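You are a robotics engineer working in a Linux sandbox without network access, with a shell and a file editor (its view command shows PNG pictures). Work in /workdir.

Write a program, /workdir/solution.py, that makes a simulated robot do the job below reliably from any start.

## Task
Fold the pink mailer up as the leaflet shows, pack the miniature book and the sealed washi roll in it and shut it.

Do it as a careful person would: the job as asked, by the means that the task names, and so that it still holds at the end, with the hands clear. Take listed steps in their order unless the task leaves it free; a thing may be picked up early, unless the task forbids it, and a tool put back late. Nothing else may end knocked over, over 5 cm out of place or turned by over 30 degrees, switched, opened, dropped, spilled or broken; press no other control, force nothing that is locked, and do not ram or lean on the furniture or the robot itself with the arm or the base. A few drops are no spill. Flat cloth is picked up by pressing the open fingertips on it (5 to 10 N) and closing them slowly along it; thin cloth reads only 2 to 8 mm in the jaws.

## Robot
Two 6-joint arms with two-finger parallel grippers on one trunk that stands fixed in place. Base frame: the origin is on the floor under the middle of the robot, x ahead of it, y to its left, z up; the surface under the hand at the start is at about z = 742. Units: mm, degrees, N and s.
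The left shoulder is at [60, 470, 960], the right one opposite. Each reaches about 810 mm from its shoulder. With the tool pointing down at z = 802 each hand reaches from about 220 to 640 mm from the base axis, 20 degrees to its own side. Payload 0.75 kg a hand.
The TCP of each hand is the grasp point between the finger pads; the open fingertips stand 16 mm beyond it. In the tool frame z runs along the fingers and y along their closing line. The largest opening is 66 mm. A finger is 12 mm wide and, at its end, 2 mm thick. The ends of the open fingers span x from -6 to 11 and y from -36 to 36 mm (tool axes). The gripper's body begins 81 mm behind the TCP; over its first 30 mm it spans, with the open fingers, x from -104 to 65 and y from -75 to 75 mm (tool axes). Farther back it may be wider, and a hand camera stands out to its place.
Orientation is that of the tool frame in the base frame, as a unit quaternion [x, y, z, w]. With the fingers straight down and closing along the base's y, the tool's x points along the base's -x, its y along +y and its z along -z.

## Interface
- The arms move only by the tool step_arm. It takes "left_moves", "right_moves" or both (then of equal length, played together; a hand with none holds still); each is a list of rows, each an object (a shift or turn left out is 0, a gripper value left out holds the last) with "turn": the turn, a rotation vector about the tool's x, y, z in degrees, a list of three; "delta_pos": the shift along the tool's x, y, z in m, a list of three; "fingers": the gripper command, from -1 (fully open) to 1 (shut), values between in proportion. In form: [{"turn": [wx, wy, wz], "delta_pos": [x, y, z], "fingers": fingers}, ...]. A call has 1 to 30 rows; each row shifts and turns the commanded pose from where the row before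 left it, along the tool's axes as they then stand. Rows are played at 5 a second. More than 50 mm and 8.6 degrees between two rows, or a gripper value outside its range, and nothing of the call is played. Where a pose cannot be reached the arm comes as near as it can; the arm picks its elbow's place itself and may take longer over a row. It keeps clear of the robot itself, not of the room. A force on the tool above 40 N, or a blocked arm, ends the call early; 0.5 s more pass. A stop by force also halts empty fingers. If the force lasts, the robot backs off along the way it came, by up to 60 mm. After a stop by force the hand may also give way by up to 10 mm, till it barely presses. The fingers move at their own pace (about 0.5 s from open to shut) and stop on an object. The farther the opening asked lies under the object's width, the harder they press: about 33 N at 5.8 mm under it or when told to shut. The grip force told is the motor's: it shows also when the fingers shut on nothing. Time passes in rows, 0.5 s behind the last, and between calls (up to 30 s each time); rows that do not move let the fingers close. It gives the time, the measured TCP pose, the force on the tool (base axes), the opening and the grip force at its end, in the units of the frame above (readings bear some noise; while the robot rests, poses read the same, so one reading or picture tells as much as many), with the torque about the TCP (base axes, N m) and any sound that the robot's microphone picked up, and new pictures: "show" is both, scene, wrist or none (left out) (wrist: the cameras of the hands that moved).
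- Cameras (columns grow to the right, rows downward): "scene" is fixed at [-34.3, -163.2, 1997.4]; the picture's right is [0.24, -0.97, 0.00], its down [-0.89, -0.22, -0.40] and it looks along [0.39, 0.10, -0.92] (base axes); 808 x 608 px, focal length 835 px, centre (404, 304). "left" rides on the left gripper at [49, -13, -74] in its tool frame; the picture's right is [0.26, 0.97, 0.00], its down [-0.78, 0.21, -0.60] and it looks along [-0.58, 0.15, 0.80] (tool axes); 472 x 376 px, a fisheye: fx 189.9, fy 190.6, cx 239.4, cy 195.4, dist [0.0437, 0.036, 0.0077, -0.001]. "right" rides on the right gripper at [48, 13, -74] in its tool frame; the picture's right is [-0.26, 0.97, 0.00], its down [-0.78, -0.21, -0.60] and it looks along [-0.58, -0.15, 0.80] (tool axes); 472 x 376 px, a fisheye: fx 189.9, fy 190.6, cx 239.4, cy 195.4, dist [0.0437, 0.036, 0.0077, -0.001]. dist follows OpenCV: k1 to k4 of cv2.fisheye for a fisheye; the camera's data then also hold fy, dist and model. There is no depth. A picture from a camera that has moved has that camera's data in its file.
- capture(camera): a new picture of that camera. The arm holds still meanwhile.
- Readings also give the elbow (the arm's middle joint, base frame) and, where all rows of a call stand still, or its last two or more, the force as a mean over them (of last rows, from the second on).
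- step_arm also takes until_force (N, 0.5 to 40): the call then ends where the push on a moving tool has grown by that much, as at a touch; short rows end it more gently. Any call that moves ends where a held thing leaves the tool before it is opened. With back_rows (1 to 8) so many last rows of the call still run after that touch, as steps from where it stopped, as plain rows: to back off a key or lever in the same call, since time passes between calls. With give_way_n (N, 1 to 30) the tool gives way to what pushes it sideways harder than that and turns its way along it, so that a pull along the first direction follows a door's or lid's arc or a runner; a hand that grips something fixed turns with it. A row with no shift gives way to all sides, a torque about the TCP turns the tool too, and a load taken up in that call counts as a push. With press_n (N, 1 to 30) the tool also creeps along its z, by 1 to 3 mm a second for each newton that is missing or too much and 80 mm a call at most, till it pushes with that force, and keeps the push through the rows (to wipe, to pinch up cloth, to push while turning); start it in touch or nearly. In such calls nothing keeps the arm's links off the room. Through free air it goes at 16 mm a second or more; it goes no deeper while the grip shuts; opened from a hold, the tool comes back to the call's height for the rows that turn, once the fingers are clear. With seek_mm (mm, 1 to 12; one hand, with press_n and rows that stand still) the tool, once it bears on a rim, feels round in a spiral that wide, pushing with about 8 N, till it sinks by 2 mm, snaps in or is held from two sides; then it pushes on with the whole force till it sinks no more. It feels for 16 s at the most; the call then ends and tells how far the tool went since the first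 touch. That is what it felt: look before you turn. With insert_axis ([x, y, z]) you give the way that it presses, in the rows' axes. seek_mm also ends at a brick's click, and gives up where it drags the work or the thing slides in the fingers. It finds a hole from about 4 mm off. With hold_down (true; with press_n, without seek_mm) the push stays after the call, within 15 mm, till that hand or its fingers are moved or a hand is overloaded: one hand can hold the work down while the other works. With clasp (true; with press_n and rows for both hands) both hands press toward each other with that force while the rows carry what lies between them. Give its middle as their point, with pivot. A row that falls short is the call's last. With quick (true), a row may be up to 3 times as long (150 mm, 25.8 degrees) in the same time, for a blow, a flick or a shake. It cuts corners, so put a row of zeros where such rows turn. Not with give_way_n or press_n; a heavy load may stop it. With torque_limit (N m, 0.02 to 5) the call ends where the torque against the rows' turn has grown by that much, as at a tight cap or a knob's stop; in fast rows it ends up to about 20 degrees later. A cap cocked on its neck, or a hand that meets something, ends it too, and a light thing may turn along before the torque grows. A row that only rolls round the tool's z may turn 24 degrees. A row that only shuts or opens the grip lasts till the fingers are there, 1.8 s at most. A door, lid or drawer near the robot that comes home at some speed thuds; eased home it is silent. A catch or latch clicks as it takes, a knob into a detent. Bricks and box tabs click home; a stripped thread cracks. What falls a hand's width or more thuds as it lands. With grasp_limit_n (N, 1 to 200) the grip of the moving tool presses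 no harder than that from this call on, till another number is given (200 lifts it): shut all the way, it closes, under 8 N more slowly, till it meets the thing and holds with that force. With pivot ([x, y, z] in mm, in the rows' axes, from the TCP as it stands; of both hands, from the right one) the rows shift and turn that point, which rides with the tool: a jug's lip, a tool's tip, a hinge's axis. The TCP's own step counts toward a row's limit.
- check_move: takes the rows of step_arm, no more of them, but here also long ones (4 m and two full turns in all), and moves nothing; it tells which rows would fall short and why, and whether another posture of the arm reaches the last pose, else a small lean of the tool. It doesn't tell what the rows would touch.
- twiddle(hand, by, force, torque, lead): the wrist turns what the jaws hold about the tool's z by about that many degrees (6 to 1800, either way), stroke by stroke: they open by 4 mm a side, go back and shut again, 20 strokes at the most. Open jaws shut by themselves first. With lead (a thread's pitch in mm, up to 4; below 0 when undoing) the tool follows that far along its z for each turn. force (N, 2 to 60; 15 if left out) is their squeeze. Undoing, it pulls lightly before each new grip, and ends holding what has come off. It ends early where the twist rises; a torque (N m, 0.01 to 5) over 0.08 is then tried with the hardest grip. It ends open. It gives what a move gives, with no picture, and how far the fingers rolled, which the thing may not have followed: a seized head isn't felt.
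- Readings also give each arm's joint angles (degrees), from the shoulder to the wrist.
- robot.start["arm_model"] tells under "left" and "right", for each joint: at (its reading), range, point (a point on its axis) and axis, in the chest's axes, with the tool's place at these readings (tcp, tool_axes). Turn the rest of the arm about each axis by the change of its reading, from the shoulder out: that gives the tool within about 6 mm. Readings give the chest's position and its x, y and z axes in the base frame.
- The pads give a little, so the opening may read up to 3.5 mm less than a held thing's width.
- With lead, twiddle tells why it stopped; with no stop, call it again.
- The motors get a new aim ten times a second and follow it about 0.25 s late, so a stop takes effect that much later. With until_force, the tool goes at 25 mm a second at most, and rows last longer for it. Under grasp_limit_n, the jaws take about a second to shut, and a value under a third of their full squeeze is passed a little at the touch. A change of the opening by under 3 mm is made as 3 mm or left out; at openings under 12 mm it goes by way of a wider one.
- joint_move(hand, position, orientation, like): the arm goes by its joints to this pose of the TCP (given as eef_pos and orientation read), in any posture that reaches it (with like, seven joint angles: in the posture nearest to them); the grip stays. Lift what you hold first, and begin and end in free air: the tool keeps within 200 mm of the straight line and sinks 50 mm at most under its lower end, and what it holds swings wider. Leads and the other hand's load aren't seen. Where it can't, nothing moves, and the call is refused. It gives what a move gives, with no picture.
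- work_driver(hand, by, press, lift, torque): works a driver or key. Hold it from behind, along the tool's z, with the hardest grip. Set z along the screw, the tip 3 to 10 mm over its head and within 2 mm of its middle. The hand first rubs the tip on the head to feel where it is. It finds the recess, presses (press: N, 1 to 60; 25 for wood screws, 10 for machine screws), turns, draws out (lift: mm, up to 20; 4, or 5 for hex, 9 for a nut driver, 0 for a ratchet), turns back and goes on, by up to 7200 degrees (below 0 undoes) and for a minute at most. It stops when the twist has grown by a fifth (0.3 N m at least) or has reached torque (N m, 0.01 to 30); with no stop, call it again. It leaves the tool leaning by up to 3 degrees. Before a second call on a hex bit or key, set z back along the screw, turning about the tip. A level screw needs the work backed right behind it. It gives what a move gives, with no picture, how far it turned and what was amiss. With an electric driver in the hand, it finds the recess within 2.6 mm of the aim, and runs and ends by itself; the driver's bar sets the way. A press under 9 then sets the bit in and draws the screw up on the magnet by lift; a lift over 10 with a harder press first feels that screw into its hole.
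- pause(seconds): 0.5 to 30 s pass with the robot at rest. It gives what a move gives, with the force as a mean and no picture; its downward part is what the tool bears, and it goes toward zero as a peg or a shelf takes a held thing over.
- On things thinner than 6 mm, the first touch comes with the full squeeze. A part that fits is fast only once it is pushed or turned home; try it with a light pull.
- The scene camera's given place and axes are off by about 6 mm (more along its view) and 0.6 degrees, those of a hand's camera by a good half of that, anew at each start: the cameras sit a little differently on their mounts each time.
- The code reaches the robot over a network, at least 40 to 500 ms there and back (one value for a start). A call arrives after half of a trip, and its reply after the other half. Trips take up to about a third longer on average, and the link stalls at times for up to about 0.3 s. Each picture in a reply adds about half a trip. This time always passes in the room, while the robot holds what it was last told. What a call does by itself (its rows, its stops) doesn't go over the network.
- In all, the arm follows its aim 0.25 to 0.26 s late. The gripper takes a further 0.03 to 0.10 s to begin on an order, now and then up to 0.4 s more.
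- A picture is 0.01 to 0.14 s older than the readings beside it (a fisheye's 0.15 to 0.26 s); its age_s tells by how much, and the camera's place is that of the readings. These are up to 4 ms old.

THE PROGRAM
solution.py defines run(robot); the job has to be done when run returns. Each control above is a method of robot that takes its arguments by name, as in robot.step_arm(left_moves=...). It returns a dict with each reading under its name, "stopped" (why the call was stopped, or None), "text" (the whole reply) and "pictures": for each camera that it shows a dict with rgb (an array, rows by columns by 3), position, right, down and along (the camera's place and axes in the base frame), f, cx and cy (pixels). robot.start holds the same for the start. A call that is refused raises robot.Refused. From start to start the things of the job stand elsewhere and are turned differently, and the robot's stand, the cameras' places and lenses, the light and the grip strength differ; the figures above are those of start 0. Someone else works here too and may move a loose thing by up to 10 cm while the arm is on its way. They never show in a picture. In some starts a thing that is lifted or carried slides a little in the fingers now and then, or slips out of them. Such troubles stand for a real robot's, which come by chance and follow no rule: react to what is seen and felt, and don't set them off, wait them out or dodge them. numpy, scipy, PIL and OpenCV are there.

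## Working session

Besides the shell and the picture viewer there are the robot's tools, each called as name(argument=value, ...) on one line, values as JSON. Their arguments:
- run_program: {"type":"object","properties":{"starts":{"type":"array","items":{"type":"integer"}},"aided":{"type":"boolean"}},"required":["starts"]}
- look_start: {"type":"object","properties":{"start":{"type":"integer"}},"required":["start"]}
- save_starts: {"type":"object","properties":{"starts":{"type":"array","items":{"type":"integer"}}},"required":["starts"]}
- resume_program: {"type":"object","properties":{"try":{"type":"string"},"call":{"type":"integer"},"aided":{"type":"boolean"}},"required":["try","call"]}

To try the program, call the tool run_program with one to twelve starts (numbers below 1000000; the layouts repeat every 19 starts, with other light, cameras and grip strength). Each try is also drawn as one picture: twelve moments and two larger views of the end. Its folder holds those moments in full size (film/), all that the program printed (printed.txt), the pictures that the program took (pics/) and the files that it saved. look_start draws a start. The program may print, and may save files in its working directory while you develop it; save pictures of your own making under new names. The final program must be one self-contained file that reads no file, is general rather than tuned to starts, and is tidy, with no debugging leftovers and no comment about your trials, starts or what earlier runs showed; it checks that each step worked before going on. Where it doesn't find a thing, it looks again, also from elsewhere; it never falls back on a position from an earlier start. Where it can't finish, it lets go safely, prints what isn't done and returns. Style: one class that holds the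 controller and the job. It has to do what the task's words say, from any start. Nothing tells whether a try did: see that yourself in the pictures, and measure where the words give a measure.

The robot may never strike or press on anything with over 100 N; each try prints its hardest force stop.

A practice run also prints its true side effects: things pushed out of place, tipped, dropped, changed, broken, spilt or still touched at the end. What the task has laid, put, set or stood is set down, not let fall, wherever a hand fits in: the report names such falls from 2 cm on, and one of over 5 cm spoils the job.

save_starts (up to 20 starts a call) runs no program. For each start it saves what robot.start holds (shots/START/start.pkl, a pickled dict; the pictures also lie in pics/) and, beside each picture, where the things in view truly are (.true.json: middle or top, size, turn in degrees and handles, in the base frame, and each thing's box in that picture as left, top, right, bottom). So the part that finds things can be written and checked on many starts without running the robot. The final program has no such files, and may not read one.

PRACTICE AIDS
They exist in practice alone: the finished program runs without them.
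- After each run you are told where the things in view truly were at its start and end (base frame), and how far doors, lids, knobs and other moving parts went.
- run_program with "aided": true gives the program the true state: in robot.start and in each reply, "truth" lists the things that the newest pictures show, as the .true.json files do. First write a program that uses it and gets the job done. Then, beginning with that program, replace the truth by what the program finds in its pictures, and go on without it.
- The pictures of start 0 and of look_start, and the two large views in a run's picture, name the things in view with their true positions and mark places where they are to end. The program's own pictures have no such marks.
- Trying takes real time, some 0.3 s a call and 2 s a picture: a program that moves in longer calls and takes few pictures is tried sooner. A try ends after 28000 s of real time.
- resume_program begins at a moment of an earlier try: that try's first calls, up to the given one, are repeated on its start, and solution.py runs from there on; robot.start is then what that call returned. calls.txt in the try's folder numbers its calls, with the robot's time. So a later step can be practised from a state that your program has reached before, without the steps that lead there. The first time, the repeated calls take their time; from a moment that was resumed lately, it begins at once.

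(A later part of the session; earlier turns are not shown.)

```bash
cd /workdir && cat dev/core.py
```

```text
import re, numpy as np, cv2
from scipy.spatial.transform import Rotation

HANDS = ('left', 'right')
SIDE = {'left': 1, 'right': -1}
JOINTS = [0, 1, 3, 4, 5, 6]
TABLE = 742.0
CARD = 2.6
OPEN = 66.0
TIP = np.array([2.5, 0.0, 16.0])
UP = np.array([0.0, 0.0, 1.0])
STIFFNESS = np.array([1.25, 4.7, 4.3, 1.1, 2.1, 1.0])


def sin(degrees):
    return np.sin(np.radians(degrees))


def cos(degrees):
    return np.cos(np.radians(degrees))


def unit(v):
    v = np.asarray(v, float)
    return v / np.linalg.norm(v)


def turn(vector):
    """Rotation matrix of a rotation vector in degrees."""
    return cv2.Rodrigues(np.radians(np.asarray(vector, float)))[0]


def angles_of(matrix):
    """Rotation vector of a rotation matrix, in degrees."""
    return Rotation.from_matrix(matrix).as_rotvec(degrees=True)


def frame(axes=np.eye(3), origin=(0, 0, 0)):
    pose = np.eye(4)
    pose[:3, :3], pose[:3, 3] = axes, origin
    return pose


def inverse(pose):
    return frame(pose[:3, :3].T, -pose[:3, :3].T @ pose[:3, 3])


def carry(pose, points):
    return np.asarray(points, float) @ pose[:3, :3].T + pose[:3, 3]


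def nudge(pose, by):
    """The pose shifted by by[:3] and turned about its own origin by by[3:]."""
    return frame(turn(by[3:6]) @ pose[:3, :3], pose[:3, 3] + by[:3])


def gap(pose, origin):
    """The six numbers that nudge origin onto pose."""
    return np.r_[pose[:3, 3] - origin[:3, 3], angles_of(pose[:3, :3] @ origin[:3, :3].T)]


def aim(point, along, camera_side, at=TIP):
    """Tool pose with the tool's point `at` on `point` and the fingers pointing `along`."""
    z = unit(along)
    x = unit(np.asarray(camera_side, float) - z * np.dot(camera_side, z))
    axes = np.array([x, np.cross(z, x), z]).T
    return frame(axes, np.asarray(point, float) - axes @ at)


def finger(point, back, face, opening, camera_side):
    """Waypoint with one fingertip on `point`, its flat side toward `face`, and the hand lying toward `back`."""
    across = np.cross(face, back)
    across = across * np.sign(np.dot(across, camera_side))
    pose = aim(point, -np.asarray(back, float), across)
    pose[:3, 3] += pose[:3, 1] * np.sign(pose[:3, 1] @ face) * opening / 2
    return spot(pose, opening)


def sample(image, pixels):
    flat = pixels.reshape(-1, 1, 2).astype(np.float32)
    parts = [cv2.remap(image, flat[i:i + 30000], None, cv2.INTER_LINEAR) for i in range(0, len(flat), 30000)]
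    return np.concatenate(parts).reshape(pixels.shape[:-1] + image.shape[2:]) if parts else np.zeros(pixels.shape[:-1] + image.shape[2:])


def lens(picture, points):
    """Pixels of points given in the camera's own axes."""
    focal = np.array([picture['f'], picture.get('fy', picture['f'])])
    centre = np.array([picture['cx'], picture['cy']]) - 0.5
    if picture.get('model') != 'fisheye':
        return points[..., :2] / np.maximum(points[..., 2:], 1) * focal + centre
    radius = np.hypot(points[..., 0], points[..., 1]) + 1e-9
    angle = np.arctan2(radius, points[..., 2])
    bent = angle * np.polyval(np.r_[np.array(picture['dist'])[::-1], 1], np.minimum(angle ** 2, 2.5))
    return points[..., :2] * (bent / radius)[..., None] * focal + centre


def mirrored(half):
    return half + [(u, -v) for u, v in half[::-1]]


# name: (parent, a point of the crease, the way from the crease to the free edge, outline), all on the flat blank
PANELS = {
    'base': (None, None, None, mirrored([(-54, 88), (54, 88)])),
    'front': ('base', (-54, 0), (-1, 0), mirrored([(-102.5, 1), (-104, 5.5), (-107.5, 8.8), (-112.5, 10), (-112.5, 85), (-54, 85)])),
    'back': ('base', (54, 0), (1, 0), mirrored([(54, 85), (113, 85)])),
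    'lid': ('back', (113, 0), (1, 0), mirrored([(113, 77), (217.6, 77)])),
    'tuck': ('lid', (217.6, 0), (1, 0), mirrored([(217.6, 73), (251, 73), (261, 70.5), (269, 63), (271.5, 53)]))}
for _hand, _s in SIDE.items():
    _ear = [(56, 85), (56, 132), (59, 135), (96, 135), (110, 110), (111, 85)]
    for _name, _parent, _outline in (
            ('front ear', 'front', [(-u, v) for u, v in _ear]), ('back ear', 'back', _ear),
            ('wing', 'lid', [(114, 77), (117, 88), (124, 100), (134, 111), (161, 127), (195, 127), (212, 77)]),
            ('outer', 'base', [(-53, 88), (-53, 147.2), (53, 147.2), (53, 88)]),
            ('top', _hand + ' outer', [(-50, 147.2), (-50, 154.1), (50, 154.1), (50, 147.2)]),
            ('inner', _hand + ' top', [(-50, 154.1), (-47, 211), (47, 211), (50, 154.1)])):
        PANELS[_hand + ' ' + _name] = (_parent, (0, _s * _outline[0][1]), (0, _s), [(u, _s * v) for u, v in _outline])
SLOT = {'scene': 3, 'left': 9, 'right': 21, **{name: 32 + k for k, name in enumerate(PANELS) if k}}


def along_edges(polygon, step=5.0, trim=2.0):
    """Points along an outline and the outward normals there."""
    polygon = np.array(polygon, float)
    following = np.roll(polygon, -1, 0)
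    sense = np.sign((polygon[:, 0] * following[:, 1] - polygon[:, 1] * following[:, 0]).sum())
    points, normals = [], []
    for a, b in zip(polygon, following):
        length = np.linalg.norm(b - a)
        if length > 2 * trim + 1:
            count = max(1, int((length - 2 * trim) / step))
            for t in trim + (np.arange(count) + 0.5) * (length - 2 * trim) / count:
                points.append(np.r_[a + (b - a) * t / length, CARD / 2])
                normals.append(np.cross(np.r_[(b - a) / length, 0], UP) * sense)
    return np.array(points), np.array(normals)


def spin(point, vector):
    """The motion that turns about a point by a rotation vector in degrees."""
    return frame(origin=point) @ frame(turn(vector)) @ frame(origin=-np.asarray(point, float))


def shifted(waypoint, by):
    return (frame(origin=by) @ waypoint[0], *waypoint[1:])


def drawn_back(waypoint, by):
    return (waypoint[0] @ frame(origin=[0, 0, -by]), *waypoint[1:])


def bearing(waypoint, force):
    return spot(*waypoint[:2], -UP * force)


def leaning(point, azimuth, elevation, roll, opening=0.0):
    """Waypoint with the fingertips on `point` and the hand lying toward a direction; at roll 0 its camera is on top."""
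    back = np.array([cos(elevation) * cos(azimuth), cos(elevation) * sin(azimuth), sin(elevation)])
    return spot(aim(point, -back, turn(back * roll) @ [-cos(azimuth) * back[2], -sin(azimuth) * back[2], cos(elevation)]), opening)


def spot(pose, opening=0.0, push=(0, 0, 0)):
    """A waypoint: the tool's pose, the opening of the jaws and the force with which the tool bears."""
    return pose, float(opening), np.array(push, float)


class Core:
    def __init__(self, robot):
        self.robot = robot
        self.now = robot.start
        self.chain = {}
        chest = np.round(robot.start['chest position'])
        for hand in HANDS:
            model = robot.start['arm_model'][hand]
            self.chain[hand] = dict(
                zero=np.array(model['at'])[JOINTS], limits=np.array(model['range'])[JOINTS],
                points=np.array(model['point'])[JOINTS] + chest,
                axes=np.array([unit(a) for a in np.array(model['axis'])[JOINTS]]),
                tool=frame(Rotation.from_matrix(np.array(model['tool_axes']).T).as_matrix(), np.array(model['tcp']) + chest))
        self.state = np.zeros(49)
        self.spread = np.diag(np.r_[40, 40, 5, [6] * 3, [0.6] * 3, ([0.6, 0.4, 0.6, 2, 2, 2] + [2.5] * 3 + [0.35] * 3) * 2, [0.2] * 16] ** 2)
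        self.command, self.goal, self.plan, self.drift = {}, {}, {}, {}
        self.lag = {h: np.r_[np.zeros(6), 0.9, 0.3, 0.2, 0.65, 0.37, 0.2, 0.15, 0.2] for h in HANDS}
        self.lag_spread = {h: np.diag(np.r_[[0.1] * 6, 0.5, 0.3, 0.07, 0.15, 0.1, 0.07, 0.07, 0.07] ** 2) for h in HANDS}
        self.opening = {h: OPEN for h in HANDS}
        self.push, self.strain = {h: np.zeros(3) for h in HANDS}, {h: np.zeros(6) for h in HANDS}

    # ---- kinematics
    def forward(self, hand, joints):
        """Tool pose, its Jacobian (mm and degrees per degree) and the joints' places."""
        chain = self.chain[hand]
        pose, axes, points = np.eye(4), [], []
        for axis, point, angle in zip(chain['axes'], chain['points'], joints - chain['zero']):
            axes.append(pose[:3, :3] @ axis)
            points.append(carry(pose, point))
            spin = turn(axis * angle)
            pose = pose @ frame(spin, point - spin @ point)
        pose = pose @ chain['tool']
        axes, points = np.array(axes), np.array(points)
        return pose, np.vstack([np.radians(np.cross(axes, pose[:3, 3] - points)).T, axes.T]), points

    def solve(self, hand, target, joints):
        """Joint angles near the given ones that bring the tool to the target, and what is missing."""
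        weight = np.array([1, 1, 1, 3, 3, 3.0])
        limits = self.chain[hand]['limits']
        for _ in range(50):
            pose, jacobian, _ = self.forward(hand, joints)
            miss = gap(target, pose) * weight
            if np.abs(miss).max() < 0.02:
                break
            jacobian = jacobian * weight[:, None]
            step = np.linalg.solve(jacobian.T @ jacobian + 0.01 * np.eye(6), jacobian.T @ miss)
            joints = np.clip(joints + step / max(1, np.abs(step).max() / 20), limits[:, 0], limits[:, 1])
        return joints, np.abs(miss).max()

    def posture(self, hand, target):
        """The joint angles for a pose with the wrist bent its usual way, or None."""
        wrist = carry(target, [0, 0, -200])
        swivel = np.degrees(np.arctan2(470 - SIDE[hand] * wrist[1], wrist[0] - 60))
        for twist in (0, 90, -90):
            for roll in (0, 120, -120):
                joints, miss = self.solve(hand, target, np.array([swivel, 25, 100, twist, 60, roll], float))
                if miss < 0.5 and joints[4] > 0:
                    return joints

    def offsets(self, hand, state=None):
        return (self.state if state is None else state)[SLOT[hand]:SLOT[hand] + 6]

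    def read_joints(self, hand, reply=None):
        return np.array((reply or self.now)[hand + '_joint angles'])[JOINTS]

    def read_pose(self, hand, reply=None):
        reply = reply or self.now
        return frame(Rotation.from_quat(reply[hand + '_orientation']).as_matrix(), reply[hand + '_eef_pos'])

    def true_pose(self, hand, state=None, reply=None):
        joints = self.read_joints(hand, reply)
        fix = self.forward(hand, joints + self.offsets(hand, state))[0] @ inverse(self.forward(hand, joints)[0])
        return fix @ self.read_pose(hand, reply)

    def box(self, state=None):
        state = self.state if state is None else state
        return frame(turn([0, 0, state[2]]), [state[0], state[1], TABLE])

    def tip(self, hand, at=TIP):
        return carry(inverse(self.box()) @ self.true_pose(hand), at)

    # ---- motion
    def lag_terms(self, hand, joints, drift):
        pose, jacobian, points = self.forward(hand, joints)
        load = [np.linalg.norm((points[4] + points[2] - 2 * points[1])[:2]) / 720, np.linalg.norm((points[4] - points[2])[:2]) / 320]
        terms = np.hstack([np.eye(6), np.eye(6)[:, 1:3] * load, -np.diag(drift)])
        return pose, jacobian, terms

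    def anchor(self, hand, target):
        """Go by the joints to a pose in free air; this also fixes the commanded pose."""
        like = [SIDE[hand] * 0 + 30, 10, 0, 95, 0, 75, 30]
        before = self.read_joints(hand)
        self.now = self.robot.joint_move(hand=hand, position=target[:3, 3].tolist(), like=like,
                                         orientation=Rotation.from_matrix(target[:3, :3]).as_quat().tolist())
        self.command[hand] = target
        self.plan[hand] = self.read_joints(hand)
        self.drift[hand] = np.clip((self.plan[hand] - before) / 2, -1, 1)
        self.goal[hand] = self.true_pose(hand)

    def row(self, hand, goal, opening, push):
        """One row of step_arm: the goal, plus what the soft joints lose to the push, to sag and to friction."""
        joints, miss = self.solve(hand, goal, self.plan[hand] + self.offsets(hand))
        if miss > 2:
            raise RuntimeError(f'OUT OF REACH {hand} {goal[:3, 3].round()} {miss:.1f} {joints.round()}')
        joints = joints - self.offsets(hand)
        jacobian = self.forward(hand, joints)[1]
        strain = np.degrees(jacobian[:3]).T @ push / 1000 / STIFFNESS
        self.drift[hand] = np.clip(self.drift[hand] + (joints + strain - self.plan[hand] - self.strain[hand]) / 0.1, -1, 1)
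        self.plan[hand], self.goal[hand], self.strain[hand] = joints, goal, strain
        self.push[hand], self.opening[hand] = push, opening
        pose, jacobian, terms = self.lag_terms(hand, joints, self.drift[hand])
        command = nudge(pose, jacobian @ (strain - terms @ self.lag[hand]))
        step = inverse(self.command[hand]) @ command
        self.command[hand] = command
        self.audit()
        return {'delta_pos': (step[:3, 3] / 1000).tolist(), 'turn': angles_of(step[:3, :3]).tolist(), 'fingers': self.fingers(hand)}

    def fingers(self, hand):
        return float(np.clip(1 - 2 * self.opening[hand] / OPEN, -1, 1))

    def move(self, speed=25.0, rest=0, free=False, show='none', squeeze=None, again=3, **ways):
        """Lead the hands through their waypoints (in the box's frame), speed in mm a row."""
        box = self.box()
        ways = {h: way if isinstance(way, list) else [way] for h, way in ways.items()}
        rows, ends = {h: [] for h in ways}, []
        for leg in range(max(map(len, ways.values()))):
            legs, count = {}, 1
            for hand, way in ways.items():
                pose, opening, push = way[min(leg, len(way) - 1)]
                tip = self.goal[hand] @ frame(origin=TIP)
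                span = gap(box @ pose @ frame(origin=TIP), tip)
                push = box[:3, :3] @ push - self.push[hand]
                legs[hand] = tip, span, self.opening[hand], opening - self.opening[hand], self.push[hand], push
                count = max(count, np.linalg.norm(span[:3]) / speed, np.linalg.norm(span[3:]) / min(6.0, 1.5 + speed / 4), np.linalg.norm(push) / 5)
            count = int(np.ceil(count - 1e-6))
            for share in np.arange(1, count + 1) / count:
                for hand, (tip, span, opening, wider, push, harder) in legs.items():
                    rows[hand].append(self.row(hand, nudge(tip, span * share) @ frame(origin=-TIP), opening + wider * share, push + harder * share))
            ends.append(len(rows[hand]))
        for hand in ways:
            rows[hand] += [{'fingers': self.fingers(hand)}] * rest
        total = len(next(iter(rows.values())))
        for first in range(0, total, 30):
            last = first + 30 >= total
            self.now = self.robot.step_arm(show=show if last else 'none', **({'grasp_limit_n': squeeze} if squeeze else {}),
                                           **{h + '_moves': r[first:first + 30] for h, r in rows.items()})
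            trouble = self.now['stopped'] or [v for k, v in self.now.items() if 'out of reach' in k]
            if trouble:
                print('STOPPED', trouble)
                for hand in ways:
                    self.take_stock(hand)
                if again and 'left the tool' in str(trouble):
                    leg = np.searchsorted(ends, first + int(re.search(r'row (\d+)|$', trouble).group(1) or 30))
                    return self.move(speed, rest, free, show, squeeze, again - 1, **{h: way[min(leg, len(way) - 1):] for h, way in ways.items()})
                raise RuntimeError(trouble)
        if free:
            for hand in ways:
                self.learn_lag(hand)

    def swing(self, hand, waypoint):
        """Waypoints that take the fingertips straight to a waypoint, with the hand turning as its joints allow."""
        box = self.box()
        end = self.posture(hand, box @ waypoint[0])
        if end is None:
            raise RuntimeError(f'NO POSTURE {hand} {waypoint[0][:3, 3].round()}')
        start, first, last = self.plan[hand] + self.offsets(hand), carry(self.goal[hand], TIP), carry(box @ waypoint[0], TIP)
        steps = int(np.ceil(np.abs(end - start).max() / 22 + 0.1))
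        way = []
        for share in np.arange(1, steps + 1) / steps:
            axes = self.forward(hand, start + (end - start) * share)[0][:3, :3]
            way.append(spot(inverse(box) @ frame(axes, first + (last - first) * share - axes @ TIP), waypoint[1]))
        return way

    def travel(self, hand, waypoint):
        self.move(speed=40, **{hand: self.swing(hand, waypoint)})

    def take_stock(self, hand):
        """After a stop the arm's command is where it stands."""
        self.command[hand], self.goal[hand], self.plan[hand] = self.read_pose(hand), self.true_pose(hand), self.read_joints(hand)
        self.push[hand], self.strain[hand], self.opening[hand] = np.zeros(3), np.zeros(6), min(self.now[hand + '_opening'], OPEN)

    def jaws(self, hand, opening, squeeze=None, rows=2):
        self.opening[hand] = opening
        self.now = self.robot.step_arm(**{hand + '_moves': [{'fingers': self.fingers(hand)}] * rows}, **({'grasp_limit_n': squeeze} if squeeze else {}))
        if self.now['stopped']:
            self.take_stock(hand)
            raise RuntimeError(self.now['stopped'])
        return self.now[hand + '_opening']

    def audit(self):
        pass

    def feel(self, hand, waypoint, push):
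        """Go to a waypoint just within something, with a push; gives the waypoint at which the hand was stopped."""
        self.move(speed=4, rest=2, **{hand: spot(*waypoint[:2], push)})
        way = unit(push)
        return shifted(waypoint, way * ((self.tip(hand) - carry(waypoint[0], TIP)) @ way))

    def land(self, hand, waypoint):
        """Come down onto the surface at a waypoint; gives the waypoint at the height where it was felt."""
        self.move(**{hand: shifted(waypoint, UP * 22)})
        self.move(speed=5, free=True, rest=1, **{hand: shifted(waypoint, UP * 7)})
        return self.feel(hand, shifted(waypoint, -UP * 2), -UP * 4)

    def press(self, hand, waypoint, force):
        """Come down on the card at a waypoint and bear on it with about that force."""
        self.move(speed=3, rest=1, **{hand: bearing(self.land(hand, waypoint), force)})

    def here(self, hand):
        return spot(inverse(self.box()) @ self.goal[hand], self.opening[hand])

    def rise(self, hand, height):
        """Stop bearing and lift the hand."""
        self.move(speed=6, **{hand: [self.here(hand), shifted(self.here(hand), UP * 6)]})
        self.move(**{hand: shifted(self.here(hand), UP * height)})

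    def learn_lag(self, hand):
        _, jacobian, terms = self.lag_terms(hand, self.plan[hand], self.drift[hand])
        sees = jacobian @ terms
        miss = gap(self.read_pose(hand), self.command[hand]) - sees @ self.lag[hand]
        spread = self.lag_spread[hand] + np.diag(np.r_[[0.03] * 6, np.zeros(8)] ** 2)
        noise = jacobian @ jacobian.T * 0.15 ** 2 + np.diag([0.3] * 3 + [0.1] * 3) ** 2
        gain = spread @ sees.T @ np.linalg.inv(sees @ spread @ sees.T + noise)
        self.lag[hand] = self.lag[hand] + gain @ miss
        self.lag_spread[hand] = spread - gain @ sees @ spread

    # ---- vision
    def view(self, name, reply=None):
        picture = dict((reply or self.robot.capture(camera=name))['pictures'][name])
        rgb = picture['rgb'].astype(np.float32)
        light = rgb.mean(2)
        red = cv2.GaussianBlur((rgb[..., 0] - rgb[..., 1]) / (3 * light + 30), (0, 0), 1.5)
        light = cv2.GaussianBlur(light, (0, 0), 1.0)
        axes = Rotation.from_matrix(np.array([picture[k] for k in ('right', 'down', 'along')]).T).as_matrix()
        picture.update(name=name, reply=self.now, given=frame(axes, picture['position']), contrast=rgb[..., 0] - rgb[..., 1],
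                       pink=((red > 0.05) & (light > 70)).astype(np.float32),
                       mat=((red < -0.06) & (light > 25)).astype(np.float32))
        return picture

    def camera(self, view, state=None):
        state = self.state if state is None else state
        name, slot = view['name'], SLOT[view['name']]
        if name == 'scene':
            return nudge(view['given'], state[slot:slot + 6])
        mount = nudge(inverse(self.read_pose(name, view['reply'])) @ view['given'], state[slot + 6:slot + 12])
        return self.true_pose(name, state, view['reply']) @ mount

    def project(self, view, points, state=None):
        return lens(view, carry(inverse(self.camera(view, state)), points))

    def panels(self, state=None):
        """The motion that takes each panel from the flat blank to where it is, in the box's frame."""
        state = self.state if state is None else state
        poses = {}
        for name, (parent, crease, out, _) in PANELS.items():
            poses[name] = poses[parent] @ spin([*crease, CARD / 2], np.array([out[1], -out[0], 0]) * state[SLOT[name]]) if parent else np.eye(4)
        return poses

    def panel(self, name, angle):
        state = self.state.copy()
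        state[SLOT[name]] = angle
        return self.panels(state)[name]

    def find_blank(self, view):
        cell = 4.0
        xs, ys = np.arange(-50, 900, cell), np.arange(-650, 650, cell)
        pixels = self.project(view, np.stack(np.broadcast_arrays(xs[:, None], ys[None], TABLE), -1))
        chart = sample(view['pink'], pixels) - sample(view['mat'], pixels)
        best = (-1e9,)
        for yaw in range(-60, 61, 2):
            shape = np.zeros((161, 161), np.uint8)
            for *_, outline in PANELS.values():
                corners = np.array(outline) @ turn([0, 0, yaw])[:2, :2].T / cell + 80
                cv2.fillPoly(shape, [np.round(corners[:, ::-1] * 16).astype(np.int32)], 1, shift=4)
            mask = 2.0 * shape - cv2.dilate(shape, np.ones((9, 9), np.uint8))
            score = cv2.matchTemplate(chart, mask.astype(np.float32), cv2.TM_CCORR) / np.abs(mask).sum()
            i, j = np.unravel_index(score.argmax(), score.shape)
            best = max(best, (score[i, j], xs[i + 80], ys[j + 80], yaw))
        return best

    def fit_blank(self, view, windows):
        edges = [along_edges(panel[3]) for panel in PANELS.values()]
        owner = np.concatenate([[k] * len(e[0]) for k, e in enumerate(edges)])
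        middle, outward = (np.vstack(part) for part in zip(*edges))

        def place(points, which, state):
            poses = np.array(list(self.panels(state).values()))[which]
            return self.project(view, carry(self.box(state), np.einsum('nij,nj->ni', poses[:, :3, :3], points) + poses[:, :3, 3]), state)

        prior, state, known = self.state, self.state.copy(), np.linalg.inv(self.spread)
        for window in windows:
            pixels = place(middle, owner, state)
            tangent = place(middle + np.cross(UP, outward) * 0.5, owner, state) - pixels
            normal = tangent[:, ::-1] * [1, -1] / (np.linalg.norm(tangent, axis=1, keepdims=True) + 1e-9)
            normal *= np.sign(((place(middle + outward * 0.5, owner, state) - pixels) * normal).sum(1))[:, None]
            points = middle + UP * CARD / 2 * np.sign(((place(middle + UP, owner, state) - pixels) * normal).sum(1))[:, None]
            cover = np.zeros(view['pink'].shape, np.float32)
            for k in range(len(edges)):
                cv2.fillPoly(cover, [np.round(pixels[owner == k] * 16).astype(np.int32)], 1, shift=4)
            pixels = place(points, owner, state)
            clear = sample(cover, pixels[:, None] + normal[:, None] * np.array([[2], [4], [6]])).max(1) < 0.5
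            steps = np.arange(-window - 3, window + 3.1, 0.5)
            line = pixels[:, None] + normal[:, None] * steps[:, None]
            contrast, pink, mat = (sample(view[k], line) for k in ('contrast', 'pink', 'mat'))
            steps = steps[6:-6]
            strength = (contrast[:, 4:-8] - contrast[:, 8:-4]) * (pink[:, :-12] > 0.5) * (mat[:, 12:] > 0.5) * (1 - 0.3 * np.abs(steps) / window)
            index = np.clip(strength.argmax(1), 1, len(steps) - 2)
            a, b, c = (strength[np.arange(len(index)), index + k] for k in (-1, 0, 1))
            shift = steps[index] + 0.5 * np.clip((a - c) / (2 * (a - 2 * b + c) - 1e-9), -0.5, 0.5)
            seen = (b > 15) & clear
            found = (pixels + normal * shift[:, None])[seen]
            miss = lambda s: ((place(points[seen], owner[seen], s) - found) * normal[seen]).sum(1)
            error = miss(state)
            slope = np.array([(miss(state + d) - error) / 0.01 for d in np.eye(len(state)) * 0.01]).T
            step = np.zeros(len(state))
            for _ in range(3):
                weight = 1 / (1 + ((error + slope @ step) / (window / 4)) ** 2) / 1.5 ** 2
                info = known + slope.T @ (slope * weight[:, None])
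                step = -np.linalg.solve(info, slope.T @ (weight * error) + known @ (state - prior))
            state = state + step
        self.state, self.spread = state, np.linalg.inv(info)
        return int(seen.sum()), round(float(np.median(np.abs(error + slope @ step))), 2)

    def doubt(self, shift=0.0, yaw=0.0, **creases):
        """Allow for a slip of the box, and set creases to (angle, how far off it may be)."""
        self.spread[:3, :3] += np.diag([shift, shift, yaw]) ** 2
        for name, (angle, spread) in creases.items():
            k = SLOT[name]
            self.spread[k], self.spread[:, k] = 0, 0
            self.state[k], self.spread[k, k] = angle, spread ** 2

    def calibrate(self):
        for hand in HANDS:
            self.anchor(hand, aim([330, 420 * SIDE[hand], 960], -UP, [-1, 0, 0]))
        scene = self.view('scene')
        score, *self.state[:3] = self.find_blank(scene)
        print('blank', round(float(score), 2), self.state[:3], self.fit_blank(scene, (6, 3, 2)))
        stations = [((60, 150, 170), (0.1, -0.3), (0, -1)), ((130, 130, 100), (0, 0), (0.3, -1)), ((60, 130, 90), (0.1, -0.7), (0.1, -1)),
                    ((-30, 120, 90), (0.6, -0.2), (-1, 0.3)), ((20, 140, 100), (-0.2, -0.1), (-1, -0.7)), ((90, 120, 130), (0.3, -0.4), (-1, -0.2))]
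        report = []
        for k, (place, lean, side) in enumerate(stations):
            ways = {}
            for hand in HANDS:
                m = np.array([1, SIDE[hand], 1])
                back = self.box()[:3, :3].T
                ways[hand] = spot(aim(m * place, back @ (m * [*lean, -1]), back @ (m * [*side, 0])), OPEN)
            self.move(rest=2, free=True, show='wrist', **ways)
            for hand in HANDS:
                miss = gap(self.true_pose(hand), self.goal[hand])[:3].round(1)
                report.append(self.fit_blank(self.view(hand, self.now), (24, 12, 6, 3, 2) if k < 2 else (8, 4, 2)))
        print(report)
```

```bash
cd /workdir && cat dev/job.py
```

```text
from core import *
WORK = np.array([362.0, -100.0, 0.0])
OTHER = {'left': 'right', 'right': 'left'}
U, V = np.eye(3)[:2]
SHOW='wrist'
class Job(Core):
    def look(self, *names):
        for name in names:
            r = self.fit_blank(self.view(name), (16, 8, 4, 2))
        print('   look', r, self.state[:3], {n: round(self.state[k]) for n, k in SLOT.items() if k > 32 and abs(self.state[k]) > 2})

    def note(self, label, hand, both=True):
        op = self.now[hand + '_opening']
        B = self.box()[:3, :3]
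        t = ' '.join(f"{x['name'][12:].replace('left ','L').replace('right ','R').replace(' wall','').replace(' ','')}={x['now']:.0f}" for x in self.now.get('truth') or [] if abs(x.get('now', 0)) > 1.6 and OTHER[hand] not in x['name']) if self.now.get('pictures') else ''
        if t: t += ''.join(' @%.0f,%.0f,%.0f y%.0f t%.0f' % (*x['centre'], x['yaw'] + 90, x['tilt']) for x in self.now['truth'] if x['name'] == 'pink mailer')
        print(f'  ({self.robot.n})', label, *[self.tip(hand, TIP + [0, s * op / 2, 0]) for s in ((-1, 1) if op > 3 else (0,))][:2 if both else 1] if both else [min([self.tip(hand, TIP + [0, s * op / 2, 0]) for s in (-1, 1)], key=lambda p: -abs(p[0]))], *(['op', op] if both else []),
              'F', (B.T @ self.now[hand + '_ft_force']).round().astype(int), t, *[v for k, v in self.now.items() if 'sound' in k or 'hear' in k])

    def park(self, hand):
        self.move(speed=40, **{hand: leaning([-10, 230 * SIDE[hand], 130], 100 * SIDE[hand], 70, 80 * SIDE[hand] * -1, OPEN)})

    def slide(self, place):
        """Drag the blank to a place (x, y, yaw) with both open fingertips."""
        hand = 'left' if self.state[1] > -50 else 'right'
        grip = leaning([0, 50 * SIDE[hand], CARD + 1.5], 90 * SIDE[hand], 70, 180, OPEN)
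        self.move(**{hand: shifted(grip, UP * 70)})
        self.press(hand, grip, 12)
        target = spot(inverse(self.box()) @ self.box(place) @ grip[0], OPEN)
        self.move(speed=10, rest=1, **{hand: bearing(target, 12)})
        self.rise(hand, 80)
        self.state[:3] = place
        self.doubt(10, 4)
        self.look('left', 'right')

    def straddle(self, root, out, lean, camera, tilt, opening):
        """Pose with one fingertip on root and the other toward out, raised by tilt; the hand leans along the crease."""
        axis = np.cross(out, UP)
        pose = aim([0, 0, 0], -UP * cos(lean) - axis * sin(lean), axis * camera)
        pose = frame(origin=np.array(out) * opening / 2) @ pose
        return frame(turn(axis * tilt), np.array(root) + UP * (0.5 + 3.5 * abs(sin(lean)) + 1.5 * sin(tilt))) @ pose

    def lever(self, hand, edge, out, length, lean, camera, end=45, force=14, squeeze=8, entry=None):
        """Hold the card down behind a crease with one finger, take the panel's edge with the other and tilt the hand."""
        out = np.array(out, float)
        chord = min(length + 8, OPEN)
        root = np.array([*edge, CARD]) - out * (chord + 2)
        entry = out * 7 if entry is None else np.array(entry)
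        pose = lambda tilt, opening, shift=(0, 0, 0): frame(origin=shift) @ self.straddle(root, out, lean, camera, tilt, opening)
        self.travel(hand, spot(pose(-4, chord, entry + UP * 80), chord))
        self.move(**{hand: spot(pose(-4, chord, entry + UP * 25), chord)})
        self.move(speed=5, free=True, rest=1, **{hand: spot(pose(-4, chord, entry + UP * 8), chord)})
        self.move(speed=2, rest=1, **{hand: [spot(pose(-4, chord, shift + UP), chord) for shift in (entry, out * (entry @ out), out * 0)]})
        self.move(speed=2, rest=1, **{hand: [spot(pose(-1.7, chord), chord), spot(pose(-1.7, chord), chord, -UP * force)]})
        self.note('pressed', hand)
        self.jaws(hand, 0, squeeze, 8)
        self.note('shut', hand)
        held = self.now[hand + '_opening']
        self.move(speed=8, rest=1, show='wrist', **{hand: [spot(pose(t, held - t / 30), 0, -UP * force) for t in np.linspace(-1.7, end, 8)[1:]]})
        self.note('tilted', hand)
        self.opening[hand] = min(held + 2, OPEN)
        self.move(speed=2, rest=3, **{hand: spot(pose(end, OPEN), OPEN, -UP * force)})
        self.move(show='wrist', rest=1, **{hand: [spot(pose(end, OPEN, UP * 3), OPEN), spot(pose(end - 10, OPEN, UP * 28), OPEN), spot(pose(0, OPEN, UP * 80 + out * 20), OPEN)]})
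        self.note('off', hand)

    def yielding(self, hand, along, push):
        """How far (mm a newton) the fingertips give way along a direction under a push."""
        jacobian = self.forward(hand, self.plan[hand])[1][:3]
        axes = self.box()[:3, :3]
        return (axes @ along) @ (jacobian / STIFFNESS) @ np.degrees(jacobian).T @ (axes @ push) / 1000

    def sweep(self, hand, name, path, force=0.0, limit=16, grip=0.0, speed=6, also=0, most=30):
        """Lead a hand through (angle, waypoint) pairs round a panel's crease, adding the push that the crease takes."""
        for angle, waypoint in path:
            axes = self.panel(name, angle)[:3, :3]
            normal = axes[:, 2]
            push = normal - grip * axes[:, :2] @ PANELS[name][2]
            self.move(speed=speed, rest=1, show=SHOW, **{hand: spot(*waypoint[:2], push * max(force, 0) + also)})
            behind = (carry(waypoint[0], TIP) - self.tip(hand)) @ normal
            self.state[SLOT[name]] = angle
            self.note(f'{angle:.0f} f{force:.1f} b{behind:.1f}', hand, False)
            give = self.yielding(hand, normal, push)
            if force + behind / give > most:
                break
            force = np.clip(force + behind / max(give, 0.8), 0, limit)
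        return force

    def carry_off(self, hand, centre, yaw, to, to_yaw):
        grip = lambda c, a, z: spot(inverse(self.box()) @ aim([*c[:2], TABLE + z], -UP, [-sin(a), cos(a), 0]), OPEN)
        self.move(**{hand: [grip(centre, yaw, 80), grip(centre, yaw, 25)]})
        self.move(speed=6, rest=1, **{hand: grip(centre, yaw, 4)})
        self.jaws(hand, 0, 20, 6)
        self.move(speed=15, **{hand: [spot(w[0], 0) for w in (grip(centre, yaw, 50), grip(to, to_yaw, 50), grip(to, to_yaw, 10))]})
        self.move(speed=3, rest=1, **{hand: spot(grip(to, to_yaw, 3)[0], 0)})
        self.jaws(hand, OPEN, rows=3)
        self.rise(hand, 90)

    def hold_down(self, hand, waypoint, force):
        self.travel(hand, shifted(waypoint, UP * 75))
        self.press(hand, waypoint, force)

    def on_wall(self, wall, angle, radius, v, z=0.0):
        return carry(self.panel(wall, angle), [PANELS[wall][2][0] * (54 + radius), v, z])

    def lift_wall(self, wall, end=100):
        """Slide a finger under the wall's right ear up to the wall's end, and lead that round the crease."""
        def scoop(angle, v, z=0.0):
            roll = min(angle, 86) if wall == 'back' else angle * 0.3
            slope, lean = np.interp(roll, [8, 28, 55, 75], [35, 29, 14, 5]), np.interp(roll, [8, 45], [0, 20 * (wall == 'back')])
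            axes = self.panel(wall, roll)[:3, :3]
            back = axes @ [sin(lean) * cos(slope), -cos(lean) * cos(slope), sin(slope)]
            return finger(self.on_wall(wall, angle, 44, -v, z), back, axes[:, 2], OPEN, -axes[:, 0])

        start = scoop(0, 148, 1.5)
        self.travel('right', shifted(start, UP * 70))
        z = 2 + self.land('right', start)[0][2, 3] - start[0][2, 3]
        self.move(speed=5, right=[scoop(0, 148, z + 1.5), scoop(0, 105, z + 1), scoop(0, 95, z)])
        corner = scoop(0, 84, z)
        v = 84 - (self.feel('right', corner, V * 4)[0][1, 3] - corner[0][1, 3])
        self.note(f'corner {z:.1f} {v:.1f}', 'right')
        force = self.sweep('right', wall, [(a, scoop(a, v, z)) for a in np.linspace(0, end, 9)[1:]], 2, limit=8, also=V * 3)
        rest = 0.6 * (end - 15)
        self.unwind('right', wall, [(a, scoop(a, v, z)) for a in np.linspace(end, rest, 4)[1:]], force * 0.5)
        clear = scoop(rest - 6, v, -3)
        self.move(speed=10, right=[clear, shifted(drawn_back(clear, 40), -V * 50)])
        self.doubt(3, 2, **{wall: (rest - 3, 6)})

    def unwind(self, hand, name, path, force):
        """Follow a panel as it springs back, with ever less push."""
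        pushes = np.linspace(force, 0, len(path))
        self.move(speed=6, rest=1, **{hand: [spot(*way[:2], self.panel(name, a)[:3, 2] * push) for (a, way), push in zip(path, pushes)]})
        self.state[SLOT[name]] = path[-1][0]

    def crease_back_wall(self):
        def prod(angle, z=-1.5, radius=None):
            point = self.on_wall('back', angle, radius or np.interp(angle, [50, 105, 145], [88, 92, 56]), -65, z)
            return angle, leaning(point, np.interp(angle, [50, 90, 135], [-68, -54, -48]), np.interp(angle, [50, 90, 135, 170], [10, 20, 40, 55]), 185)

        start = prod(46, -10)[1]
        self.travel('right', shifted(start, -V * 100))
        self.move(speed=15, rest=1, free=True, right=start)
        force = self.sweep('right', 'back', [prod(a) for a in (60, 75, 90, 102, 114, 126)], 0.5, grip=0.3)
        self.sweep('right', 'back', [prod(a) for a in (138, 148, 158, 166, 166)], force + 1, limit=13)
        self.unwind('right', 'back', [prod(a, radius=54) for a in (145, 130, 115, 100, 90)], 5)
        clear = prod(82, -6, 54)[1]
        self.move(speed=10, right=[clear, shifted(clear, -V * 110)])
        self.doubt(4, 2, back=(88, 5))

    def crease_front_wall(self):
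        def prod(angle, off=0.0):
            edge = self.on_wall('front', angle, 58.5, 22)
            down = self.panel('front', max(angle, 70))[:3, 0]
            return angle, finger(edge + down * 7 - U * off, [-sin(np.interp(angle, [50, 110], [0, 20])), -sin(18), 1], U, 26, -V)

        start = prod(46, 8)[1]
        self.travel('right', shifted(start, UP * 70 - V * 190))
        self.move(right=shifted(start, UP * 50))
        self.move(speed=10, rest=1, free=True, right=start)
        self.sweep('right', 'front', [prod(a) for a in (60, 75, 90, 102, 114, 126, 138, 144, 148, 152, 156)], 0.5, limit=10, most=22)
        self.unwind('right', 'front', [prod(a) for a in (142, 130, 115, 100, 90)], 5)
        self.move(speed=10, show='wrist', right=[prod(80, 6)[1], shifted(prod(80, 6)[1], UP * 50)])
        self.move(right=shifted(self.here('right'), -V * 190))
        self.note('off', 'right')
        self.doubt(4, 2, front=(88, 5))

    def fold_ear(self, hand, wall):
        """Lead one fingertip round an ear's crease, then pinch the ear against its wall so that it stays turned in."""
        name, side, out = f'{hand} {wall} ear', SIDE[hand], PANELS[wall][2][0]

        def jaws_at(inner, outer, v, z):
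            slope = np.interp(z, [20, 34, 40], [40, 32, 25])
            back = np.array([0, side * cos(slope), sin(slope)])
            face = turn(back * side * (4 if wall == 'back' else 10)) @ U * out
            return finger([out * inner, side * v, z], back, face, max(outer - inner, 0), -UP)

        def prod(angle, off=2.0):
            point = carry(self.panel(name, angle), [out * (54 + np.interp(angle, [45, 70, 95], [20, 33, 39])), side * 126, CARD / 2 - off])
            return angle, jaws_at(out * point[0], 64, side * point[1], point[2])

        start = jaws_at(90, 64, 122, 20)
        self.travel(hand, shifted(start, V * side * 90 + UP * 40))
        self.move(speed=10, rest=1, free=True, **{hand: start})
        self.sweep(hand, name, [prod(a) for a in (0, 20, 38, 55, 72, 90, 106)], 0.5, limit=3)
        inward = -V * side * 2
        self.move(speed=4, rest=1, show=SHOW, **{hand: spot(*jaws_at(30, 55, 71, 40)[:2], inward)})
        self.note('half', hand)
        self.move(speed=2, rest=3, show=SHOW, squeeze=20, **{hand: spot(*jaws_at(51, 51, 71, 40)[:2], inward)})
        self.note('pinched', hand)
        self.move(speed=4, rest=1, show=SHOW, **{hand: jaws_at(25, 56, 73, 40)})
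        self.note('open', hand)
        self.move(speed=6, **{hand: jaws_at(25, 58, 98, 48)})
        self.move(show='wrist', **{hand: shifted(self.here(hand), V * side * 70 + UP * 40)})
        self.note('off', hand)
        self.doubt(2, 1, **{name: (88, 8)})

    def raise_wall(self, hand):
        """Raise a side wall by its inner panel, roll that over the ears and pinch it home."""
        side = SIDE[hand]
        inward = -V * side
        parts = [SLOT[f'{hand} {part}'] for part in ('outer', 'top', 'inner')]

        def inner(angles, reach, off):
            state = self.state.copy()
            state[parts] = angles
            return carry(self.panels(state)[hand + ' inner'], [-6, side * (154.1 + reach), CARD / 2 - off])

        def outside(point, opening, push=(0, 0, 0), past=0.0):
            away = side * point[1]
            elevation, lean = np.interp(away, [40, 130], [85, 72]), np.interp(away, [70, 185], [0.1, -0.1])
            back = unit(UP * sin(elevation) - inward * cos(elevation) - U * lean)
            yaw = turn(-UP * np.interp(away, [50, 170], [0, 30 * (hand == 'right')]))
            return spot(*finger(point - back * past, back, yaw @ inward, opening, yaw @ U)[:2], push)

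        def pushing(angles, force):
            return force * (inward * sin(sum(angles)) + UP * cos(sum(angles)))

        bent = self.state[parts[2]]
        edge = inner((0, 0, bent), 57, 1.3)
        low = outside(edge - inward * 10, 40, past=(edge[2] - 2) / sin(72))
        self.travel(hand, shifted(low, UP * 70))
        low = self.land(hand, low)
        depth = (edge[2] - carry(low[0], TIP + [0, 0, 0])[2] + 20 * cos(72) - 1.5) / sin(72)
        self.move(speed=3, rest=1, show=SHOW, **{hand: [outside(edge - inward * 10, 40, past=depth), outside(edge, 40, inward * 3, depth)]})
        self.note(f'low {depth:.1f}', hand)
        for angles in ((10, 0, bent), (22, 1, bent), (35, 5, bent + 1), (48, 11, bent + 3)):
            self.move(speed=6, rest=1, show=SHOW, **{hand: outside(inner(angles, 57, 1.3), 40, inward * 2.5 + UP, depth)})
            self.note(str(np.round(angles)), hand)
        for angles, opening in (((60, 13, 45), 34), ((76, 13, 55), 30), ((89, 13, 65), 28), ((90, 12, 80), 28)):
            self.move(speed=6, rest=1, show=SHOW, **{hand: outside(inner(angles, 42, 2.5), opening, pushing(angles, 2))})
            self.note(str(np.round(angles)), hand)
        self.move(speed=8, **{hand: [outside(inner(angles, 42, 2.5), 34) for angles in ((75, 8, 60), (55, 4, 45), (40, 0, 35))]})
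        self.move(speed=10, show=SHOW, **{hand: [shifted(self.here(hand), UP * 40)]})
        self.note('rest', hand)

    def roll_wall(self, hand):
        side = SIDE[hand]
        inward = -V * side
        parts = [SLOT[f'{hand} {part}'] for part in ('outer', 'top', 'inner')]

        def inner(angles, reach, off):
            state = self.state.copy()
            state[parts] = angles
            return carry(self.panels(state)[hand + ' inner'], [-6, side * (154.1 + reach), CARD / 2 - off])

        def pushing(angles, force):
            return force * (inward * sin(sum(angles)) + UP * cos(sum(angles)))

        def prod(angles, force, off=3.0):
            elevation = np.interp(sum(angles), [85, 150], [60, 90])
            back = unit(UP * sin(elevation) - inward * cos(elevation) - U * np.interp(angles[0], [45, 80], [0, 0.1]))
            yaw = turn(-UP * np.interp(angles[0], [45, 80], [40 * (hand == 'right'), 0]))
            return spot(aim(inner(angles, 16, off), -back, yaw @ U), 0, pushing(angles, force))

        start = prod((44, 2, 40), 0, 14)
        self.travel(hand, shifted(start, UP * 55 - inward * 25))
        self.move(speed=10, rest=1, free=True, **{hand: start})
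        for angles, force in (((60, 6, 45), 1), ((76, 8, 50), 2), ((89, 10, 52), 3), ((90, 11, 64), 4)):
            self.move(speed=5, rest=1, show=SHOW, **{hand: prod(angles, force)})
            self.note(str(np.round(angles)), hand)
        down = unit(UP - U * 0.1)
        middle = side * carry(self.here(hand)[0], TIP)[1]
        self.jaws(hand, 54, rows=4)
        self.note('open', hand)
        for outer, opening, z in ((middle + 27, 54, 66), (middle + 27, 54, 52), (90, 38, 38), (89.5, 22, 28)):
            self.move(speed=4, rest=1, show=SHOW, **{hand: spot(aim([-6, side * (outer - opening / 2), z], -down, U), opening, inward - UP)})
            self.note(f'z{z}', hand)
        self.move(speed=2, rest=4, squeeze=200, show=SHOW, **{hand: spot(aim([-6, side * 84.5, 20], -down, U), 0)})
        self.note('pinched', hand)
        self.doubt(3, 2, **{f'{hand} {part}': (90, 3) for part in ('outer', 'top', 'inner', 'front ear', 'back ear')})
```

View /workdir/start0/pics/000_scene.png

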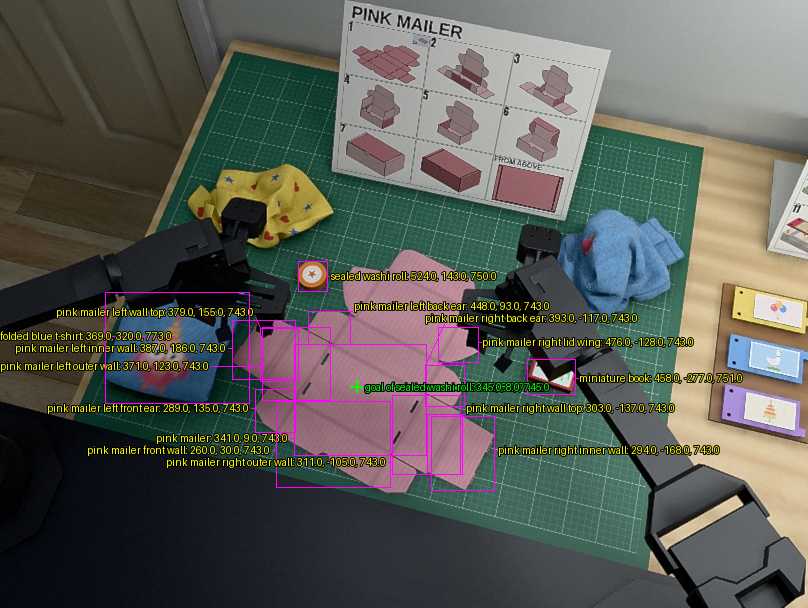

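```bash
cd /workdir && cat runs/042_start10/printed.txt && ls runs/042_start10 runs/042_start10/* | head -80 && tail -30 runs/042_start10/calls.txt | cut -c1-200
```

```text
RESUME risen 0.3
  (231) [60  6 45] [  -6.8 -117.3   75.8] op 0.0 F [-2 -3  0] Rinner=39 Router=65 Rfrontear=93 front=85 Rbackear=93 back=86 @363,-71,743 y3 t0
  (232) [76  8 50] [ -8.1 -93.1  78.5] op 0.0 F [-3 -4  0] Rinner=39 Router=83 Rfrontear=93 Rbackear=93 front=85 back=86 @363,-71,743 y3 t0
  (233) [89 10 52] [ -7.4 -76.6  75.2] op 0.0 F [-3 -6  3] Rinner=57 Rwalltop=8 Router=91 Rfrontear=93 Rbackear=93 front=85 back=86 @363,-71,743 y3 t0
  (234) [90 11 64] [ -7.5 -75.1  72.5] op 0.0 F [-4 -6  5] Rinner=65 Rwalltop=11 Router=91 Rfrontear=93 Rbackear=93 front=85 back=86 @363,-71,743 y3 t0
  (235) open [ -6.5 -45.4  72.4] [ -6.8 -99.2  72.6] op 53.8 F [-3 -5  2] 
  (236) z66 [ -6.  -43.4  66.3] [ -6.5 -97.2  66.2] op 53.8 F [1 1 3] Rinner=82 Rwalltop=12 Router=91 Rfrontear=93 Rbackear=94 front=85 back=86 @363,-71,743 y3 t0
  (237) z52 [ -6.  -43.4  52.5] [ -6.4 -97.2  52.3] op 53.8 F [0 0 3] Rinner=99 Rwalltop=12 Router=91 Rfrontear=93 Rbackear=94 front=85 back=86 @363,-71,743 y3 t0
  (238) z38 [ -5.4 -51.8  39.1] [ -5.6 -90.   39.1] op 38.2 F [ 1 -1  5] Rinner=120 Rwalltop=10 Router=91 Rfrontear=93 Rbackear=94 front=85 back=86 @363,-71,743 y3 t0
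STOPPED stopped in row 5 (right hand): the held thing left the tool; the commanded pose is now the measured one
  (240) z28 [ -3.8 -68.9  28.5] [ -3.9 -89.9  28.5] op 21.0 F [-1 -3 -1] Rinner=134 Router=90 Rwalltop=24 Rfrontear=90 Rbackear=90 front=85 back=86 @363,-71,744 y3 t0
  (241) pinched [ -1.3 -76.1  26.8] [ -1.3 -87.2  26.7] op 11.1 F [2 1 2] Rinner=126 Router=90 Rwalltop=48 Rfrontear=90 Rbackear=90 front=86 back=87 @366,-68,743 y3 t0
[242]  [366.0, -68.0, 744.0] -87.0 0 back=87 front=86 Lbackear=-19 Lfrontear=-14 Rbackear=90 Rfrontear=90 Rinner=126 Rlidwing=1 Router=90 Rwalltop=50
MARK pinch call 243
  (244) down [ -1.1 -78.   26.2] [ -1.  -86.2  26.1] op 8.2 F [-1  0 13] Rinner=121 Router=90 Rwalltop=59 Rfrontear=90 Rbackear=90 front=86 back=87 @366,-67,744 y3 t0
  (245) down [ -0.8 -77.9  25.9] [ -0.8 -86.1  25.8] op 8.2 F [-2 -2 31] Rinner=120 Router=90 Rwalltop=60 Rfrontear=90 Rbackear=90 front=86 back=87 @366,-67,743 y3 t0
  (246) open [  0.6 -72.1  25.1] [  0.6 -88.3  24.7] op 16.2 F [1 0 0] Rinner=121 Router=90 Rfrontear=90 Rwalltop=48 Rbackear=90 front=86 back=86 @368,-69,744 y3 t0
  (247) open [  1.1 -61.7  25.8] [  0.9 -97.9  25. ] op 36.3 F [ 0 -1 -2] Rinner=106 Router=87 Rfrontear=89 Rwalltop=42 Rbackear=89 front=86 back=86 @368,-75,743 y4 t0
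runs/042_start10/calls.txt
runs/042_start10/film.png
runs/042_start10/printed.txt
runs/042_start10/solution.py

runs/042_start10:
calls.txt
film
film.png
pics
printed.txt
solution.py

runs/042_start10/film:
00_431s.png
01_431s.png
02_454s.png
03_454s.png
04_454s.png
05_479s.png
06_479s.png
07_489s.png
08_489s.png
09_489s.png
10_497s.png
11_497s.png

runs/042_start10/pics:
281_right.json
281_right.png
282_right.json
282_right.png
283_right.json
283_right.png
284_right.json
284_right.png
286_right.json
286_right.png
288_right.json
288_right.png
289_right.json
289_right.png
290_right.json
290_right.png
291_right.json
291_right.png
292_right.json
292_right.png
293_scene.json
293_scene.png
295_right.json
295_right.png
296_right.json
296_right.png
297_right.json
297_right.png
298_right.json
298_right.png
218 443.4 s step_arm
219 445.3 s step_arm
220 447.5 s step_arm
221 449.8 s step_arm
222 452.0 s step_arm
223 454.1 s step_arm
224 456.0 s step_arm
225 457.4 s step_arm
226 461.3 s step_arm
227 462.8 s step_arm
228 464.0 s pause
229 465.3 s step_arm
230 467.6 s step_arm
231 470.0 s step_arm
232 472.6 s step_arm
233 474.3 s step_arm
234 475.4 s step_arm
235 477.4 s step_arm
236 478.9 s step_arm
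237 480.6 s step_arm
238 482.3 s step_arm
239 484.9 s step_arm
240 486.0 s step_arm
241 488.6 s step_arm
242 488.8 s capture
243 490.0 s pause
244 491.5 s step_arm
245 493.0 s step_arm
246 494.9 s step_arm
247 496.5 s step_arm
```

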